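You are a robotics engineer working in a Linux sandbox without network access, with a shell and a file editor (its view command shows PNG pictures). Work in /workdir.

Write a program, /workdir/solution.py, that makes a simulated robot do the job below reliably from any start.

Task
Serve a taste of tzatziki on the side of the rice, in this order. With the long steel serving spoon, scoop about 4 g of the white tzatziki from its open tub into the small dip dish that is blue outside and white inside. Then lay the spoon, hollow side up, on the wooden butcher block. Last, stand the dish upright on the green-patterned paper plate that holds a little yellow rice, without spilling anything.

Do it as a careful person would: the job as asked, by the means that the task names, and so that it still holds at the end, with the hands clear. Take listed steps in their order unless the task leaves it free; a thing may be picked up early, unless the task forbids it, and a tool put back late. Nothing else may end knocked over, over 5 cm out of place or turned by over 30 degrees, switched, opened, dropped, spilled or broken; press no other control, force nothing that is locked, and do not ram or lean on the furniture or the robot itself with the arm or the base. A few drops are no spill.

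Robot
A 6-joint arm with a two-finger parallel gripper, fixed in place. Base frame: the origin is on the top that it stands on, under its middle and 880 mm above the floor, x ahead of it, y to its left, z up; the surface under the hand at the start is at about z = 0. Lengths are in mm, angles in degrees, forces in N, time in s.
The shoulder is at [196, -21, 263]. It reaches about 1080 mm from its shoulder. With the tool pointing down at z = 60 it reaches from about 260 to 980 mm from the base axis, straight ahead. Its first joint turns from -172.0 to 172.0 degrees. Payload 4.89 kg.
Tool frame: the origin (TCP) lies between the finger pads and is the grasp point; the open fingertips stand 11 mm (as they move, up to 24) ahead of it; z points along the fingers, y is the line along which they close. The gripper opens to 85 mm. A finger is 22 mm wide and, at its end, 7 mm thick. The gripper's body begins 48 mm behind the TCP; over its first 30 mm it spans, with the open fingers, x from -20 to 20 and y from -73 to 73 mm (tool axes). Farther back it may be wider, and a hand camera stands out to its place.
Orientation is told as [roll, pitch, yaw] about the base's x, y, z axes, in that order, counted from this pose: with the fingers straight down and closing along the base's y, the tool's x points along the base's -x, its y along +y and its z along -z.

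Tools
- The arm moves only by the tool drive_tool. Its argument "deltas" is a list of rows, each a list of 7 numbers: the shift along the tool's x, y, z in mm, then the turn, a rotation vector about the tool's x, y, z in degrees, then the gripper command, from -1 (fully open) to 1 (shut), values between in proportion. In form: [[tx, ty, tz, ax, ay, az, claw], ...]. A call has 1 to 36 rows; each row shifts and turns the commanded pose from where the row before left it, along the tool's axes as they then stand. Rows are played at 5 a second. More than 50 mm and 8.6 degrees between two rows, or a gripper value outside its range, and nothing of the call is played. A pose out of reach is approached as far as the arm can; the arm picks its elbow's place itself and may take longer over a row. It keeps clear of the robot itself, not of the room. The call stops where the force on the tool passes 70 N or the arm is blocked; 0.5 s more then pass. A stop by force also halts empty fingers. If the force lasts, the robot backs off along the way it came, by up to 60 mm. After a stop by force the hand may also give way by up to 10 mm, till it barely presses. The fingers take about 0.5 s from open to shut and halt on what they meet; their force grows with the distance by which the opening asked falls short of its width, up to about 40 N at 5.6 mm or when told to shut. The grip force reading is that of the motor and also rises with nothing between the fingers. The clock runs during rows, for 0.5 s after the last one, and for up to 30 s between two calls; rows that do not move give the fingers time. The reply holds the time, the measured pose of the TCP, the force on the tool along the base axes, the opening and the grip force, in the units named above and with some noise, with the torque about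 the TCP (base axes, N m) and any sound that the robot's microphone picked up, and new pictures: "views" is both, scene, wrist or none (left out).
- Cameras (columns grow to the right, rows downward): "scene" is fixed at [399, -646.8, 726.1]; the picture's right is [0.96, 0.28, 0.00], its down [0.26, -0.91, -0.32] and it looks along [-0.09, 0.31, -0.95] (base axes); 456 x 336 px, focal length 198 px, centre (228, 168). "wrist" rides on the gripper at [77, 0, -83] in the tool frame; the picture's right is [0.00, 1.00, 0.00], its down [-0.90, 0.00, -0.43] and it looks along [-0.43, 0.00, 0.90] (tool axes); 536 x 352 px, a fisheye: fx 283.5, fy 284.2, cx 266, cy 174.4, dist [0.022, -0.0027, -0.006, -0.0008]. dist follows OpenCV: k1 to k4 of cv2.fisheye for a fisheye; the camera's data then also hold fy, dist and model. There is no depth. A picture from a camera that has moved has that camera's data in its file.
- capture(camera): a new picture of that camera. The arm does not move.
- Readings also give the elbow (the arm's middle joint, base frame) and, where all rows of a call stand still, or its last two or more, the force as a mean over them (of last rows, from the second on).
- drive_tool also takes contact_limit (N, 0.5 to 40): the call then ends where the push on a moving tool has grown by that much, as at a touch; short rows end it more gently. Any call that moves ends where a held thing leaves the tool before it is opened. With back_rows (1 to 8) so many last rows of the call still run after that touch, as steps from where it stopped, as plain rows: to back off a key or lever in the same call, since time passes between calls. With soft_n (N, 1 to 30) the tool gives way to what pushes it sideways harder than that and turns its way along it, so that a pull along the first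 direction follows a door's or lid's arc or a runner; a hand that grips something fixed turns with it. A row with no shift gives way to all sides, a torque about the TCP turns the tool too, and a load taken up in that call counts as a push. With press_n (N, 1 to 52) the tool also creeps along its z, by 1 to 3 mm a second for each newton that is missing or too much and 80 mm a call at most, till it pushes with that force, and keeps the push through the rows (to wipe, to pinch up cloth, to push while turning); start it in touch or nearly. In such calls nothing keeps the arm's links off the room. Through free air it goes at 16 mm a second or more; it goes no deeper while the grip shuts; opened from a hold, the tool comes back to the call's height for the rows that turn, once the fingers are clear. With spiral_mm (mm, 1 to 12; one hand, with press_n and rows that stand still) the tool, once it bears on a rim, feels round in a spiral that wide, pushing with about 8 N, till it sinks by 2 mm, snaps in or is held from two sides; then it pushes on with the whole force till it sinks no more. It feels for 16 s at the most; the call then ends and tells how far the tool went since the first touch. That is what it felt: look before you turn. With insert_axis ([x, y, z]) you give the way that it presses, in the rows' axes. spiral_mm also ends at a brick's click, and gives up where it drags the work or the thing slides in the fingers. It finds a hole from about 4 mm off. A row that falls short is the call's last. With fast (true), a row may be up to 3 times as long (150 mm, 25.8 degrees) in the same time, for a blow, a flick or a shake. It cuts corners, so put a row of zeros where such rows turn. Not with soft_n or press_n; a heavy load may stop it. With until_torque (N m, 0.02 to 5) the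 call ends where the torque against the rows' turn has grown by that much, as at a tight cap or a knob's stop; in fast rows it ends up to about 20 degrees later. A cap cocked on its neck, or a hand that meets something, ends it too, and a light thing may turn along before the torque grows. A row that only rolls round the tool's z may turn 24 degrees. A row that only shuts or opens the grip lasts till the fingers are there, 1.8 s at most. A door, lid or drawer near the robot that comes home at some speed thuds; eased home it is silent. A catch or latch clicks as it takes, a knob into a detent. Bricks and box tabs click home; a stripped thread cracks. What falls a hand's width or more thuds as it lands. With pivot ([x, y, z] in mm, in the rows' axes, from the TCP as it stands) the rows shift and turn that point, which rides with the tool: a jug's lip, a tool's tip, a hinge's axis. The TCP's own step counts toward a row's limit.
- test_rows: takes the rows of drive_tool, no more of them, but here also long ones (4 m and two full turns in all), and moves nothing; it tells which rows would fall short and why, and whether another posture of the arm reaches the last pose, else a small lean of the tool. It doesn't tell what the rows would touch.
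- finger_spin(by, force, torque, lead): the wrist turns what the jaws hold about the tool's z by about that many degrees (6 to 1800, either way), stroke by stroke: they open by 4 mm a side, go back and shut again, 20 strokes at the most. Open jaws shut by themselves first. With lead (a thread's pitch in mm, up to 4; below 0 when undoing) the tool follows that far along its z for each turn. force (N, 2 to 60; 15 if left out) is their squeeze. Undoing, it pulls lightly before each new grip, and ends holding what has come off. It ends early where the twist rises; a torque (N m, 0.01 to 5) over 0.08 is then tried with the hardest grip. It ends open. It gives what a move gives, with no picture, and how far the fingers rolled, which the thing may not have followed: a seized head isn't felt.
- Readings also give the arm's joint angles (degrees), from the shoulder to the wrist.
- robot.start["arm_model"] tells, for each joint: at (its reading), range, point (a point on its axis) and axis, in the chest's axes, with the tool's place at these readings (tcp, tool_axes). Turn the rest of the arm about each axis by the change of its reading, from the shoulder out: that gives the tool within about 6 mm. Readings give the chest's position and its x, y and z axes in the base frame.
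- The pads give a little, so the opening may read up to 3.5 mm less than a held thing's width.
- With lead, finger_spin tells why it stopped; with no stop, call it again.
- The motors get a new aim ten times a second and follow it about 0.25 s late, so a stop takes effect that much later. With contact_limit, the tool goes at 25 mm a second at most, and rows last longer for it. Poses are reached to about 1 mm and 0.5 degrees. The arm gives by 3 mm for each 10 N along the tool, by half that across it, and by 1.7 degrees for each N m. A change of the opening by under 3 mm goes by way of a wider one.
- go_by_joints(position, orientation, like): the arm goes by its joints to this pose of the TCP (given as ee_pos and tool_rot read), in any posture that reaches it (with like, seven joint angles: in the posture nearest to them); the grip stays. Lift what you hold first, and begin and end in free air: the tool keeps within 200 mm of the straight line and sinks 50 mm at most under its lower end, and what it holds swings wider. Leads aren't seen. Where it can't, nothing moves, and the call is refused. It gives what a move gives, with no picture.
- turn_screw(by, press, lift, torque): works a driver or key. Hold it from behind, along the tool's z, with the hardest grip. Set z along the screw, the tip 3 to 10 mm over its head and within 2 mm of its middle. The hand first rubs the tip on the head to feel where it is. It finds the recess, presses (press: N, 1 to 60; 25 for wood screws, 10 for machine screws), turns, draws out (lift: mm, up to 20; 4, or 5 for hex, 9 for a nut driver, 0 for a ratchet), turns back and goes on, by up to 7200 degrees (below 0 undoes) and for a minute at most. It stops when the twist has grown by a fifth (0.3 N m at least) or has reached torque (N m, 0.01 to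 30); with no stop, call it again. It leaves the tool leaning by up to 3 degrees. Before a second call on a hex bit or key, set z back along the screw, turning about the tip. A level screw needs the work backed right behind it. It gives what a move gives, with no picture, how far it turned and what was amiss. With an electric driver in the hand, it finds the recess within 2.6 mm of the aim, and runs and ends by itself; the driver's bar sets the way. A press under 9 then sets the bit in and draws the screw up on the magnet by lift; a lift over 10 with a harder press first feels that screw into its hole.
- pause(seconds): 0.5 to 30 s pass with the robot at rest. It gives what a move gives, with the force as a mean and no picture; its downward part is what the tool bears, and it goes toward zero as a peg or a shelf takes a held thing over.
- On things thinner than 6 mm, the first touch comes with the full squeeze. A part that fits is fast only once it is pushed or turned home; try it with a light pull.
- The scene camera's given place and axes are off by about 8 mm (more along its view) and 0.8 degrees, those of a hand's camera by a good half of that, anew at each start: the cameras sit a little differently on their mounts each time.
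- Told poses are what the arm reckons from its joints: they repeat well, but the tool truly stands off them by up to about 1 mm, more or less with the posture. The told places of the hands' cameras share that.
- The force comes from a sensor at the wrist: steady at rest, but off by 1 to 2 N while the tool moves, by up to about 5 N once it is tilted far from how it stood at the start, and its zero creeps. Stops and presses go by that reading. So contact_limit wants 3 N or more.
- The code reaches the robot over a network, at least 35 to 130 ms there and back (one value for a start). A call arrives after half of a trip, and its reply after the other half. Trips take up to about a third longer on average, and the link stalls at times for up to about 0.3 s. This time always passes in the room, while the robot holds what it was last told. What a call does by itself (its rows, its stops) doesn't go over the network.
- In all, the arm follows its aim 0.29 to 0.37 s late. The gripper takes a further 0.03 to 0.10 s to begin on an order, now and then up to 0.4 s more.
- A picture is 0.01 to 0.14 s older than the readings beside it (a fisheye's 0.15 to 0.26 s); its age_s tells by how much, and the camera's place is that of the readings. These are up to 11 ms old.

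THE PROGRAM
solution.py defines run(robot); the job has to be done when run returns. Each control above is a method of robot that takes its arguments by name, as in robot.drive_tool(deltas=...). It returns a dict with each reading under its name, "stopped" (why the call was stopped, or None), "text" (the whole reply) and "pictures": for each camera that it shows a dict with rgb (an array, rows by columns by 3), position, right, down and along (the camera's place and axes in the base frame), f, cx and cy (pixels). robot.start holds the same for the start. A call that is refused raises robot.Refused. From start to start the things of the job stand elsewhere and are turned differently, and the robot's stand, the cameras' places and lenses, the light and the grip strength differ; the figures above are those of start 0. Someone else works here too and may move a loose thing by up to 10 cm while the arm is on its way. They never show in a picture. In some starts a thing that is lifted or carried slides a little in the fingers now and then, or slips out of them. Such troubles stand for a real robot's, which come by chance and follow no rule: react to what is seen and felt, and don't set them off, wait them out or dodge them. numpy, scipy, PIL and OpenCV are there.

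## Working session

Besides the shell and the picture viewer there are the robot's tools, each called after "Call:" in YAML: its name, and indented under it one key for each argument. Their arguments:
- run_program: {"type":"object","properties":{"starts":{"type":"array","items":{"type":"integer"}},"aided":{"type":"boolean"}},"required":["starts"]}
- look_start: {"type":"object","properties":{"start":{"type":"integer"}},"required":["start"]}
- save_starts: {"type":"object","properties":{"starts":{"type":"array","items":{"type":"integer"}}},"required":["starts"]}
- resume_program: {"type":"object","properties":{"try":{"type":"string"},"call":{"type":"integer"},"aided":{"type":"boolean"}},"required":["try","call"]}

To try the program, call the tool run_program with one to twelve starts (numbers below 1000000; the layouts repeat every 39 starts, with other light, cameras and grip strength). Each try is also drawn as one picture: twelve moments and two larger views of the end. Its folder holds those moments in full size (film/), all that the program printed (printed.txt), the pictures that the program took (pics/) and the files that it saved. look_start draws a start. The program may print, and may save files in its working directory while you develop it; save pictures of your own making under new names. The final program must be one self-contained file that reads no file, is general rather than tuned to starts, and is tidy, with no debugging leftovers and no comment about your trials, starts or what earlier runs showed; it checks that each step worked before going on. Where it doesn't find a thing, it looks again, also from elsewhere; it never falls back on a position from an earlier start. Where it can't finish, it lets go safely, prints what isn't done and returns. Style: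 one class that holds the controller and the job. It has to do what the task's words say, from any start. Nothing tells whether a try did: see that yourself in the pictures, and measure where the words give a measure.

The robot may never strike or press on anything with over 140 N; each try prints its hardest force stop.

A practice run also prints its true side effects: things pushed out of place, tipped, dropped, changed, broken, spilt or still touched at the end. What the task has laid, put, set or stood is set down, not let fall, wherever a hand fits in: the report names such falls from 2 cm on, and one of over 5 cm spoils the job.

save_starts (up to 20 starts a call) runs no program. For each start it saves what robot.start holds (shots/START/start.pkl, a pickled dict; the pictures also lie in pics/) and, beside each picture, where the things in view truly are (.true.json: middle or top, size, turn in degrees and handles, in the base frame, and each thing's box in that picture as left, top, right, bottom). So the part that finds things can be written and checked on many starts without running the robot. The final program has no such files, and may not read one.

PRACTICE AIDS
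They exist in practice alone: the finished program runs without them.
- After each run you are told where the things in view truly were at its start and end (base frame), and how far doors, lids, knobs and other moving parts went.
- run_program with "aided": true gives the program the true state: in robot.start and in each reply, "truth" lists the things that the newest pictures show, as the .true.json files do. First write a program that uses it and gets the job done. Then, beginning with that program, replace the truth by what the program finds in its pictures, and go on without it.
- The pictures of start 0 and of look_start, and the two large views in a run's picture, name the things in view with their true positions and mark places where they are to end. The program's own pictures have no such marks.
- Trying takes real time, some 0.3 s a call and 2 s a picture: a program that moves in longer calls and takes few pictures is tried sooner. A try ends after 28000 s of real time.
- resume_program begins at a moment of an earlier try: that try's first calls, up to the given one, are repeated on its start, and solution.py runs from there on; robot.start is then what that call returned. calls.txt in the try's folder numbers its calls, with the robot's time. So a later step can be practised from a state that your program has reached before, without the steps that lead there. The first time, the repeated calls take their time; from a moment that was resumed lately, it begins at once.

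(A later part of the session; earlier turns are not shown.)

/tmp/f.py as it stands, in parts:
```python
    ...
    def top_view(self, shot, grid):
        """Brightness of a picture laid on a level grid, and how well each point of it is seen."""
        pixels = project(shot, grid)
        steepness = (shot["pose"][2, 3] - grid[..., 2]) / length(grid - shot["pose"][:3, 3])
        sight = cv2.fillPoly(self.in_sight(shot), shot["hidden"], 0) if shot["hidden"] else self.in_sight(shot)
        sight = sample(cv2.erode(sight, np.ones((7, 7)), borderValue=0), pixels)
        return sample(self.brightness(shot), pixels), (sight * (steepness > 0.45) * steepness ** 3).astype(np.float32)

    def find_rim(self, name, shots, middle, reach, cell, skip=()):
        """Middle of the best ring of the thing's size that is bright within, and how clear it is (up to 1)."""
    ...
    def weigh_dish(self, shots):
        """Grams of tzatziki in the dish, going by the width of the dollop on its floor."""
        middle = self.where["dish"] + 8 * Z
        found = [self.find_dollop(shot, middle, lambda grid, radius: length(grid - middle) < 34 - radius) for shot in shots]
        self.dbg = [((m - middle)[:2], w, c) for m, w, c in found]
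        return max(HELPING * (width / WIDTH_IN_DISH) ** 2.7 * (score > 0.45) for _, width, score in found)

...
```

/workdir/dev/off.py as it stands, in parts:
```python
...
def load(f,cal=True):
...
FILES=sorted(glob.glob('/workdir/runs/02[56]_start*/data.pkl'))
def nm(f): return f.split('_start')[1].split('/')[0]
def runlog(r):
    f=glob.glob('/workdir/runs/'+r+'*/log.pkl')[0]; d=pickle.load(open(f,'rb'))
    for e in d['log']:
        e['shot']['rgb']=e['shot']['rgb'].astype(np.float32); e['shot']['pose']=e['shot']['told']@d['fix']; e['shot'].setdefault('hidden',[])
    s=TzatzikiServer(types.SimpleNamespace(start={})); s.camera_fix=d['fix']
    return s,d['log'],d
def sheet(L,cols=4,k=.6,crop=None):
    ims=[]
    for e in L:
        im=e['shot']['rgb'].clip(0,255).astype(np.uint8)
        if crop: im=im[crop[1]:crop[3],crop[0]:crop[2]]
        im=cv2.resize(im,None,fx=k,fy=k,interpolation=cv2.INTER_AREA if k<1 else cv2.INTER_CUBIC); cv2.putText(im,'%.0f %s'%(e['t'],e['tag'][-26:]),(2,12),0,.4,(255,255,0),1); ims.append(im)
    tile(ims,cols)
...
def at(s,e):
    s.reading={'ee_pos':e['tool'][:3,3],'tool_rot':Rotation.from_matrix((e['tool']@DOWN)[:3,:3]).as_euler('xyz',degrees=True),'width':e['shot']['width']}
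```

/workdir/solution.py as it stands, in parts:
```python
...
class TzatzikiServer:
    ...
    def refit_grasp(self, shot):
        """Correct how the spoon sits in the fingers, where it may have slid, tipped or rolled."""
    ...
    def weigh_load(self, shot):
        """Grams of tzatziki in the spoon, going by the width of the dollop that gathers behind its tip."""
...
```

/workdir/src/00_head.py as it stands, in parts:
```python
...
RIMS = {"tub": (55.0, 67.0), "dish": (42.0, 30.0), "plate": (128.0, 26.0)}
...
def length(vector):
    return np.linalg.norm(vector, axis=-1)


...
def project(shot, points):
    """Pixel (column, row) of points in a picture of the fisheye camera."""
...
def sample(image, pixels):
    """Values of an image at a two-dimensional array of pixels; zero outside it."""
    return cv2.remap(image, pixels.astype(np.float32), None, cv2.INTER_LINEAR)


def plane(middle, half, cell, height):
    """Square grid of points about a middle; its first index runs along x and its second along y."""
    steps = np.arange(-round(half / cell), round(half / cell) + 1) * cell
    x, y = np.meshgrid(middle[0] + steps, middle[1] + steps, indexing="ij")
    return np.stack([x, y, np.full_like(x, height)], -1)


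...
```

```bash
cd /workdir; ls -la --time-style=full-iso solution.py runs/032_start*/ | cut -c30-; ls -la --time-style=full-iso runs/032_start2/pics | sed -n '2,6p;$p' | cut -c30-; uptime
```

```text
4 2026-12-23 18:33:52.252105356 +0000 solution.py



 4096 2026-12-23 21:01:46.606712715 +0000 .
 4096 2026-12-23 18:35:43.315106265 +0000 ..
 9610 1970-01-01 00:00:00.000000000 +0000 calls.txt
 4096 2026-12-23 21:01:46.550712718 +0000 film
76388 1970-01-01 00:00:00.000000000 +0000 film.png
83810 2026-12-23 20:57:29.502724262 +0000 log.pkl
12288 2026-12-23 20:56:24.997713529 +0000 pics
  389 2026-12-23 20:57:29.456426553 +0000 printed.txt
64504 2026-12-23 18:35:43.320713796 +0000 solution.py
 4527 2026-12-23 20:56:25.066727155 +0000 trace.txt



 4096 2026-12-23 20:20:27.690824041 +0000 .
 4096 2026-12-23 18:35:43.315106265 +0000 ..
 7091 1970-01-01 00:00:00.000000000 +0000 calls.txt
 4096 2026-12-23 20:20:27.658824042 +0000 film
00687 1970-01-01 00:00:00.000000000 +0000 film.png
38008 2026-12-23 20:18:34.046829144 +0000 log.pkl
12288 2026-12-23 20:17:12.615664590 +0000 pics
  324 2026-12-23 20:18:34.019658691 +0000 printed.txt
64504 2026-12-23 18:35:42.229356272 +0000 solution.py
 4719 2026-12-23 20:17:35.439284816 +0000 trace.txt



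 4096 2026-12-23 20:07:37.970858608 +0000 .
 4096 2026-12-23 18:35:43.315106265 +0000 ..
 6640 1970-01-01 00:00:00.000000000 +0000 calls.txt
 4096 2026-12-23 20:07:37.934858610 +0000 film
31444 1970-01-01 00:00:00.000000000 +0000 film.png
03727 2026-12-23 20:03:13.422870489 +0000 log.pkl
12288 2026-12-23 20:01:07.834809855 +0000 pics
  398 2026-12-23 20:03:13.387655160 +0000 printed.txt
64504 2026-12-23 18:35:42.964527318 +0000 solution.py
 4451 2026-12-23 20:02:04.601489984 +0000 trace.txt



 4096 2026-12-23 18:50:33.331066295 +0000 .
 4096 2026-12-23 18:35:43.315106265 +0000 ..
 2753 1970-01-01 00:00:00.000000000 +0000 calls.txt
 4096 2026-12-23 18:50:33.319066296 +0000 film
21804 1970-01-01 00:00:00.000000000 +0000 film.png
21261 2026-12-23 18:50:03.139067651 +0000 log.pkl
 4096 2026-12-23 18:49:41.751068612 +0000 pics
  421 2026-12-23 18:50:03.130294496 +0000 printed.txt
64504 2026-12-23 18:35:42.118180346 +0000 solution.py
 1951 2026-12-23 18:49:52.203679739 +0000 trace.txt
88 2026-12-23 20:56:24.997713529 +0000 .
96 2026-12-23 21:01:46.606712715 +0000 ..
96 1970-01-01 00:00:00.000000000 +0000 000_scene.json
96 1970-01-01 00:00:00.000000000 +0000 000_scene.png
67 1970-01-01 00:00:00.000000000 +0000 000_wrist.json
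58 1970-01-01 00:00:00.000000000 +0000 492_wrist.png
 21:02:34 up 13:39,  0 users,  load average: 0.06, 0.02, 0.00
```

```bash
cd /workdir; cat > /tmp/a.py <<'E'
exec(open('dev/off.py').read())
ims=[]
for r,t0 in (('032_start2',320),('032_start39',337),('032_start42',392)):
    s,L,d=runlog(r)
    ims+= [e for e in L if e['t']>t0][:2]+[e for e in L if e['t']<t0-5][-1:]
sheet(ims,3,.9)
E
python /tmp/a.py
```

```text
(no output)
```

View /workdir/w/m.png

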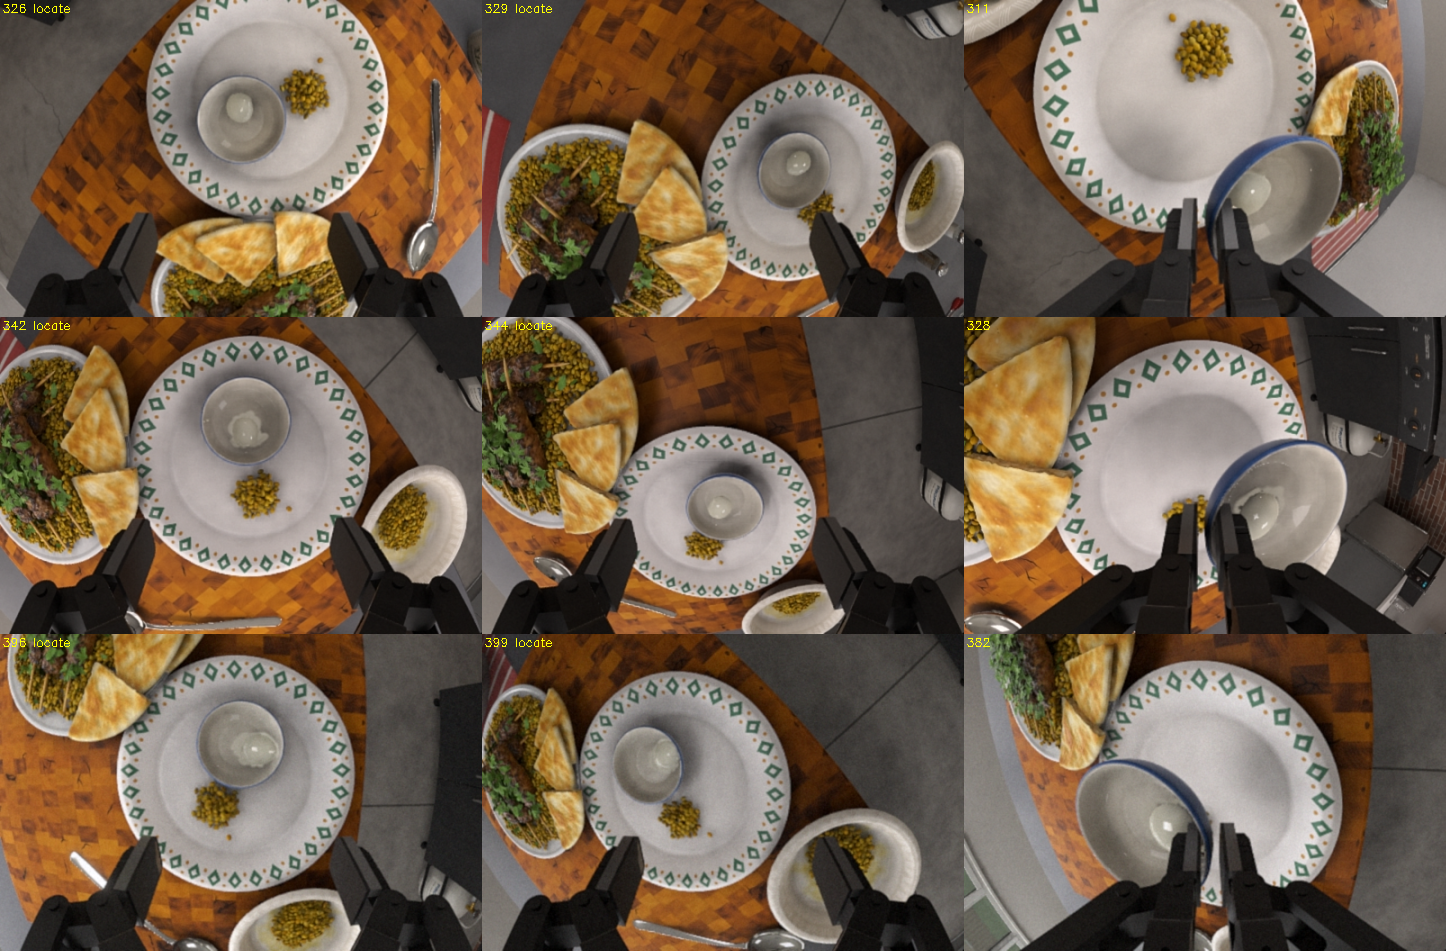

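```bash
cd /workdir; for d in runs/02[789]_* runs/03[01]_*; do a=$(stat -c %Y $d/solution.py); b=$(stat -c %Y $d/film); echo "$d real $(( (b-a)/60 )) min  sim $(tail -1 $d/calls.txt | cut -c1-60)"; done; cat /tmp/x.py; for d in runs/029_* runs/03[01]_*; do echo == $d; cat $d/printed.txt | cut -c1-160 | head -12; grep -h "weigh_load\|dollop\|scoop\|dip" $d/trace.txt | cut -c1-140 | head -12; done; grep -n "tip_height\|DIP_\|def scoop" runs/028_start2/solution.py | head
```

```text
runs/027_start2 real 4 min  sim 79 132.5 s drive_tool
runs/028_start2 real 18 min  sim 139 228.4 s capture
runs/028_start39 real 16 min  sim 234 388.4 s drive_tool
runs/028_start42 real 15 min  sim 138 230.8 s capture
runs/028_start43 real 7 min  sim 104 192.8 s drive_tool
runs/029_start42 real 2 min  sim 54 87.0 s capture
runs/030_start42 real 9 min  sim 116 202.7 s drive_tool
runs/031_start119 real 11 min  sim 107 191.7 s drive_tool
runs/031_start2 real 22 min  sim 197 339.4 s capture
runs/031_start41 real 20 min  sim 152 258.9 s capture
runs/031_start80 real 19 min  sim 185 316.1 s capture
import os,re
def serve(s):
    s.survey(); s.locate('tub'); s.where['dish']=np.array([500.,220,0])
    for _ in range(3):
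        try: s.take_spoon(); break
        except RuntimeError: s.recover()
    m=re.search(r'start(\d+)',os.getcwd()); z0={2:30,41:32.5,80:35,119:37}.get(int(m.group(1)) if m else 0) or np.random.default_rng().uniform(30,37)
    print(os.getcwd(),z0)
    del s.where['dish']
    for k,spot in enumerate([(470,170),(550,170),(630,180),(470,260),(550,260)]):
        spot=np.array([*spot,0.]); s.map_room('tub'); H,R,c=s.scoop_choices(s.grasp); b=s.approach(R,c); sh=s.shoot(); s.refit_grasp(sh); s.track('tub',sh)
        for z in ([z0-5,z0] if k in(1,3) else [z0]):
            run=s.scoop_runs(s.where['tub'],H[b],z)@s.grasp
            s.follow(run[1],60); s.follow(run[2],40); s.follow(run[3:],50); s.wait(3); s.refit_grasp(s.shoot()); LOG[-1]['tag']='load %d %.1f'%(k,z)
        s.map_room(); s.where['dish']=spot; (H,S),R,c=s.pour_choices(s.grasp); del s.where['dish']; b=s.approach(R,c,110,25); s.refit_grasp(s.shoot()); LOG[-1]['tag']='carry %d'%k
        run=s.pour_runs(spot,H[b],S[b])@s.grasp; s.follow(run[1:],45,25); s.wait(4); s.follow(run[3::-1],70,35)
        s.look_at(spot,230); LOG[-1]['tag']='dome %d %d %d'%(k,H[b],S[b]); LOG[-1]['spot']=spot
    s.look_at(np.array([550,215,0.]),300)
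TzatzikiServer.serve=serve
== runs/029_start42
UME' in globals(): restore(s,*RESUME); job(s)
                                                  ~~~^^^
  File "solution.py", line 1042, in job
    s.take_spoon(); s.scoop(31); s.refit_grasp(s.shoot()); s.pour(); s.refit_grasp(s.shoot())
    ~~~~~~~~~~~~^^
  File "solution.py", line 1063, in g
    r=f(self,*a,**k)
  File "solution.py", line 917, in take_spoon
    grasp, width, better = self.plan_fetch(self.spoon, grasps, cost)
                           ~~~~~~~~~~~~~~~^^^^^^^^^^^^^^^^^^^^^^^^^^
  File "solution.py", line 1063, in g
    r=f(self,*a,**k)
== runs/030_start42
[{'name': 'serving spoon', 'centre': [861.0, 186.0, 91.0], 'size': [268.0, 57.0, 21.0], 'yaw': 31.0, 'tilt': 26, 'foot_top_z': [22.0, 160.0], 'handles': [[832.0
160.3 scoop (31) ->   w 10.8 
== runs/031_start119
/workdir/runs/031_start119 37
Traceback (most recent call last):
  File "solution.py", line 1098, in run
    else: s.serve()
          ~~~~~~~^^
  File "solution.py", line 1054, in serve
    run=s.pour_runs(spot,H[b],S[b])@s.grasp; s.follow(run[1:],45,25); s.wait(4); s.follow(run[3::-1],70,35)
                                                                                 ~~~~~~~~^^^^^^^^^^^^^^^^^^
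  File "solution.py", line 199, in follow
    self.check_hold()
    ~~~~~~~~~~~~~~~^^
  File "solution.py", line 219, in check_hold
== runs/031_start2
/workdir/runs/031_start2 30
== runs/031_start41
/workdir/runs/031_start41 32.5
== runs/031_start80
/workdir/runs/031_start80 35
43:DIP_PITCH, CARRY_PITCH, DIP_AHEAD = 37.0, 15.0, 25.0
654:    def scoop_runs(tub, headings, tip_height):
656:        ahead = np.array([0, 0, 0, 0, 5]) + DIP_AHEAD
657:        heights = [125, 75, tip_height, 55, 90]
658:        pitches = [CARRY_PITCH, DIP_PITCH, DIP_PITCH, DIP_PITCH, CARRY_PITCH]
672:    def scoop_choices(self, grasp):
932:    def scoop(self, tip_height):
941:        run = self.scoop_runs(self.where["tub"], headings[best], tip_height) @ self.grasp
```

```bash
cd /workdir; grep -n "self.scoop(" runs/028_start2/solution.py; cat > /tmp/a.py <<'E'
exec(open('dev/off.py').read())
for r in ('031_start2','031_start41','031_start80','031_start119','028_start2','028_start42','030_start42'):
    s,L,d=runlog(r); out=[]
    for e in L:
        if e['tag'].startswith('load') or (r<'031' and e['held']=='spoon'):
            at(s,e); s.grasp=e['grasp']; s.refit_grasp(e['shot']); s.weigh_load(e['shot']); out.append('%s: %.1f (%.2f)'%(e['tag'][-10:],*s.dbg))
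    print(r,' | '.join(out))
E
python /tmp/a.py
```

```text
969:        self.scoop(29)
031_start2 oad 0 30.0: 22.0 (0.73) | oad 1 25.0: 25.0 (0.65) | oad 1 30.0: 19.0 (0.69) | oad 2 30.0: 30.5 (0.54) | oad 3 25.0: 20.5 (0.53) | oad 3 30.0: 27.5 (0.46) | oad 4 30.0: 20.0 (0.50)
031_start41 oad 0 32.5: 20.0 (0.78) | oad 1 27.5: 17.5 (0.70) | oad 1 32.5: 14.5 (0.64) | oad 2 32.5: 20.0 (0.52) | oad 3 27.5: 26.5 (0.80) | oad 3 32.5: 17.0 (0.67) | oad 4 32.5: 17.5 (0.71)
031_start80 oad 0 35.0: 19.5 (0.53) | oad 1 30.0: 20.0 (0.48) | oad 1 35.0: 23.5 (0.46) | oad 2 35.0: 26.0 (0.50) | oad 3 30.0: 37.5 (0.26) | oad 3 35.0: 37.5 (0.27) | oad 4 35.0: 37.0 (0.03)
031_start119 oad 0 37.0: 23.5 (0.44) | oad 1 32.0: 27.0 (0.41) | oad 1 37.0: 21.0 (0.35) | oad 2 37.0: 10.0 (0.52)
028_start2 take_spoon: 25.5 (0.51) | scoop: 22.0 (0.53) | scoop: 29.0 (0.86) | scoop: 29.0 (0.84) | pour: 29.0 (0.85) | pour: 36.0 (0.46) | our/locate: 29.0 (0.50) | our/locate: 29.0 (0.43) | : 34.5 (0.51)
028_start42 take_spoon: 27.5 (0.52) | scoop: 26.0 (0.60) | scoop: 26.5 (0.77) | scoop: 27.5 (0.79) | pour: 29.0 (0.81) | pour: 37.5 (0.62) | our/locate: 37.5 (0.71) | our/locate: 37.5 (0.71) | : 32.5 (0.71)
030_start42 take_spoon: 10.0 (0.52) | scoop: 29.0 (0.52) | scoop: 23.0 (0.76) | scoop: 25.0 (0.67) | : 25.0 (0.69) | pour: 23.0 (0.83) | pour: 32.5 (0.57) | our/locate: 32.0 (0.65) | our/locate: 32.0 (0.67) | : 31.5 (0.63) | : 21.5 (0.53)
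```

```bash
cd /workdir; cat > /tmp/b.py <<'E'
exec(open('dev/off.py').read())
ims=[]
for r in ('032_start2','032_start39','032_start42'):
    s,L,d=runlog(r)
    E=[e for e in L if e['held']=='spoon']
    ims+=(E[:1]+E[1:8]+E[-2:])
sheet(ims,10,.95,(180,40,350,260))
E
python /tmp/b.py
```

```text
(no output)
```

View /workdir/w/m.png

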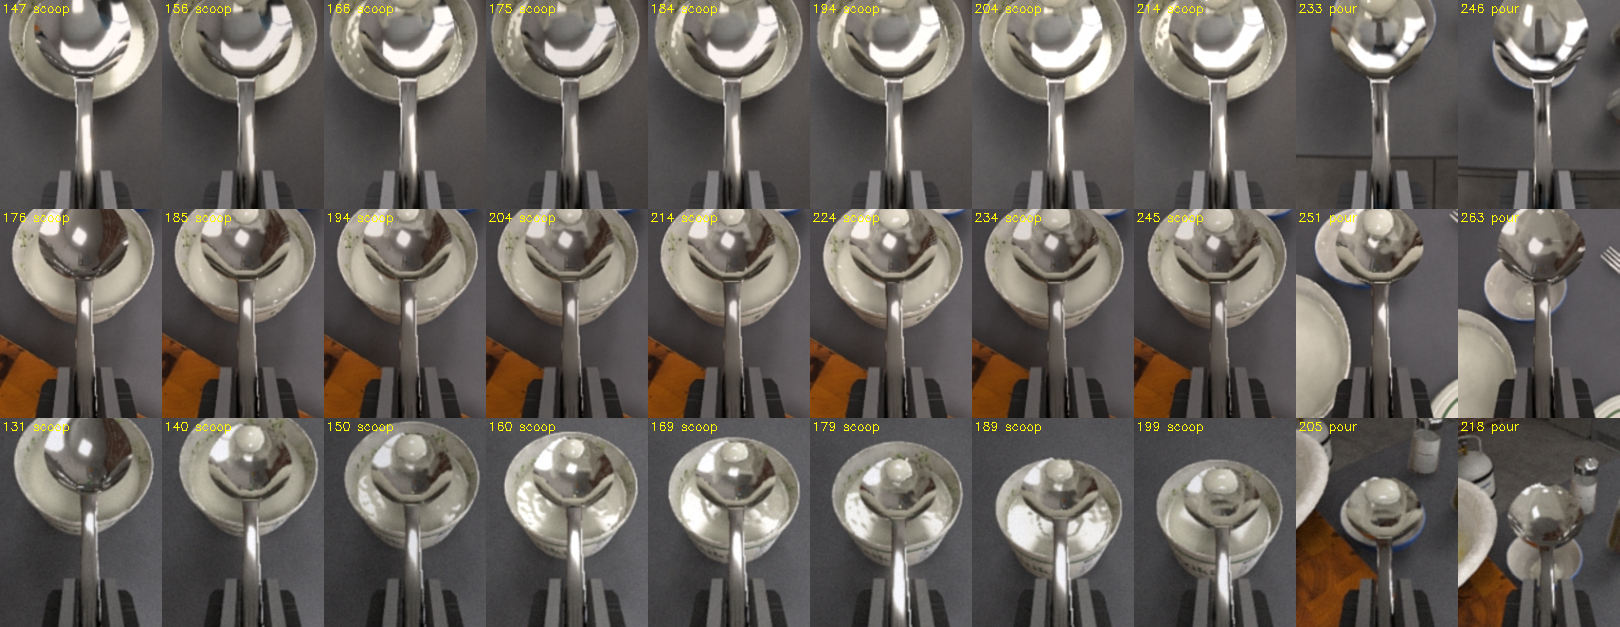

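```bash
cd /workdir
cat > /tmp/a.py <<'E'
exec(open('dev/off.py').read())
def blue_rim(s,shot,middle,reach=14):
    radius,top=RIMS['dish']; cell=1.0
    grid=plane(middle,reach+radius+8,cell,middle[2]+top)
    sight=s.top_view(shot,grid)[1]>0
    c=np.log(cv2.GaussianBlur(shot['rgb'],(0,0),.7)+12)
    blue=sample(c[...,2]-c[...,0],project(shot,grid))
    r=length(plane([0,0],radius+8,cell,0))
    def ring(im,rr): 
        k=np.exp(-.5*((r-rr)/.8)**2).astype(np.float32); k/=k.sum()
        return cv2.filter2D((im*sight).astype(np.float32),-1,k,borderType=0)/(cv2.filter2D(sight.astype(np.float32),-1,k,borderType=0)+.1)
    sc=(ring(blue,radius)-ring(blue,radius-4))*(length(grid[...,:2]-middle[:2])<=reach)
    b=np.unravel_index(sc.argmax(),sc.shape); return grid[b][:2],sc[b]
def red_rim(s,shot,middle,reach=14):
    sh=dict(shot); c=shot['rgb']; sh['rgb']=np.repeat((200*((c[...,0]+12)/(c[...,2]+12))**2.0)[...,None],3,-1).astype(np.float32)
    m,sc=s.find_rim('dish',[sh],middle,reach,1.5); return m[:2],sc
for r,t0,true in (('032_start2',320,(807,-354)),('032_start39',337,None),('032_start42',392,(545,303))):
    s,L,d=runlog(r)
    E=[e for e in L if e['t']>t0][:2]
    w=E[0]['where']['dish']; print(r,w,true)
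    for e in E: print('  on',blue_rim(s,e['shot'],w),red_rim(s,e['shot'],w),s.find_rim('dish',[e['shot']],w,14,1.5)[1])
    for e in [e for e in L if e['t']<t0-15 and 'locate' in e['tag'] and length(e['tool'][:2,3]-w[:2])<250][-4:]: print('  off',e['t'],blue_rim(s,e['shot'],w)[1],red_rim(s,e['shot'],w)[1])
    w=[e for e in L if e['t']<t0-15][-1]['where']['dish']
    for e in [e for e in L if e['t']<t0-15][-5:]: print('  table',e['t'],w,blue_rim(s,e['shot'],w),red_rim(s,e['shot'],w))
E
python /tmp/a.py
cat > /tmp/c.py <<'E'
exec(open('dev/off.py').read())
R=[]
for f in FILES:
    s,d=load(f); row=[]
    for n,k in (('tub','tzatziki tub'),('dish','dip dish'),('plate','paper plate')):
        c=np.array(d['truth'][k]['centre'],float); c[2]=60*(n=='plate')
        m,sc=s.find_rim(n,d[n],c,20,1.5); row.append(sc); s.where[n]=m
    s.weigh_dish(d['dish']); print(nm(f),np.array(row),[(w,round(float(c),2)) for m,w,c in s.dbg])
E
python /tmp/c.py
```

```text
032_start2 [ 806.23 -356.96   63.  ] (807, -354)
  on (array([ 808.23, -353.96]), np.float32(0.13451777)) (array([ 807.73, -353.96]), np.float32(0.1640381)) 0.17706734
  on (array([ 808.23, -354.96]), np.float32(0.12537338)) (array([ 804.73, -353.96]), np.float32(0.33082375)) 0.2401127
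  off 60.2 0.0045389086 0.08793749
  off 268.9 0.0014463924 0.04575333
  off 278.7 0.0039660856 0.08641999
  off 281.2 0.0037308857 0.06498427
  table 285.1 [ 223.75 -382.08    0.  ] (array([ 223.75, -382.08]), np.float32(0.19816889)) (array([ 223.75, -382.08]), np.float32(0.41677406))
  table 287.4 [ 223.75 -382.08    0.  ] (array([ 223.75, -382.08]), np.float32(0.2184763)) (array([ 223.75, -383.58]), np.float32(0.49717882))
  table 294.5 [ 223.75 -382.08    0.  ] (array([ 222.75, -382.08]), np.float32(0.25629225)) (array([ 225.25, -382.08]), np.float32(0.48926127))
  table 298.9 [ 223.75 -382.08    0.  ] (array([ 222.75, -382.08]), np.float32(0.34216768)) (array([ 225.25, -382.08]), np.float32(0.6306007))
  table 300.9 [ 223.75 -382.08    0.  ] (array([ 222.75, -382.08]), np.float32(0.3244739)) (array([ 225.25, -382.08]), np.float32(0.5487656))
032_start39 [ 608.96 -162.58   63.  ] None
  on (array([ 613.96, -157.58]), np.float32(0.15861046)) (array([ 614.96, -153.58]), np.float32(0.12326511)) 0.14445263
  on (array([ 613.96, -156.58]), np.float32(0.11901076)) (array([ 613.46, -161.08]), np.float32(0.23828617)) 0.16344039
  off 66.3 0.0004063286 0.031996977
  off 292.5 0.0 0.0
  off 297.8 0.0013969205 0.030639103
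  off 299.7 0.010905728 0.037276063
  table 303.9 [ 842.24 -656.17    0.  ] (array([ 842.24, -656.17]), np.float32(0.22385195)) (array([ 843.74, -656.17]), np.float32(0.3488614))
  table 306.1 [ 842.24 -656.17    0.  ] (array([ 842.24, -655.17]), np.float32(0.2156696)) (array([ 842.24, -656.17]), np.float32(0.30721226))
  table 311.2 [ 842.24 -656.17    0.  ] (array([ 842.24, -655.17]), np.float32(0.23061559)) (array([ 840.74, -656.17]), np.float32(0.2982979))
  table 315.6 [ 842.24 -656.17    0.  ] (array([ 842.24, -655.17]), np.float32(0.29610848)) (array([ 839.24, -656.17]), np.float32(0.58051753))
  table 317.6 [ 842.24 -656.17    0.  ] (array([ 842.24, -654.17]), np.float32(0.29651728)) (array([ 839.24, -654.67]), np.float32(0.53384614))
032_start42 [543.82 306.03  63.  ] (545, 303)
  on (array([543.82, 302.03]), np.float32(0.1474948)) (array([542.32, 306.03]), np.float32(0.14944454)) 0.24601704
  on (array([543.82, 302.03]), np.float32(0.13691649)) (array([543.82, 300.03]), np.float32(0.26665676)) 0.274615
  off 314.3 3.0014664e-05 0.04288397
  off 334.2 0.0 0.0
  off 344.5 0.0028000176 0.086835004
  off 346.6 0.02262853 0.06573668
  table 350.9 [908.65 320.46   0.  ] (array([908.65, 320.46]), np.float32(0.18567844)) (array([908.65, 320.46]), np.float32(0.26665637))
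  table 353.4 [908.65 320.46   0.  ] (array([908.65, 321.46]), np.float32(0.11256148)) (array([907.15, 320.46]), np.float32(0.29720917))
  table 363.8 [908.65 320.46   0.  ] (array([907.65, 320.46]), np.float32(0.25490117)) (array([905.65, 321.96]), np.float32(0.41222245))
  table 368.3 [908.65 320.46   0.  ] (array([908.65, 319.46]), np.float32(0.35075265)) (array([905.65, 320.46]), np.float32(0.5901712))
  table 370.4 [908.65 320.46   0.  ] (array([907.65, 319.46]), np.float32(0.3305829)) (array([905.65, 320.46]), np.float32(0.5430263))
1 [0.65 0.79 0.64] [(np.float64(48.5), 0.37), (np.float64(38.5), 0.51)]
37 [0.69 0.83 0.71] [(np.float64(10.0), 0.38), (np.float64(49.5), 0.38)]
39 [0.64 0.8  0.68] [(np.float64(40.5), 0.34), (np.float64(13.0), 0.39)]
40 [0.58 0.79 0.77] [(np.float64(48.5), 0.39), (np.float64(38.0), 0.52)]
42 [0.61 0.82 0.75] [(np.float64(37.5), 0.37), (np.float64(22.5), 0.34)]
43 [0.67 0.83 0.7 ] [(np.float64(46.5), 0.36), (np.float64(10.0), 0.41)]
48 [0.68 0.79 0.72] [(np.float64(49.5), 0.43), (np.float64(49.0), 0.5)]
49 [0.65 0.81 0.73] [(np.float64(49.0), 0.41), (np.float64(40.0), 0.41)]
52 [0.69 0.81 0.68] [(np.float64(48.0), 0.41), (np.float64(38.0), 0.42)]
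53 [0.7  0.82 0.75] [(np.float64(49.5), 0.43), (np.float64(34.5), 0.4)]
58 [0.67 0.83 0.66] [(np.float64(49.0), 0.36), (np.float64(47.0), 0.41)]
59 [0.62 0.78 0.73] [(np.float64(49.5), 0.4), (np.float64(49.5), 0.47)]
65 [0.68 0.79 0.75] [(np.float64(49.5), 0.42), (np.float64(48.5), 0.48)]
73 [0.7  0.8  0.68] [(np.float64(49.5), 0.42), (np.float64(10.0), 0.41)]
```

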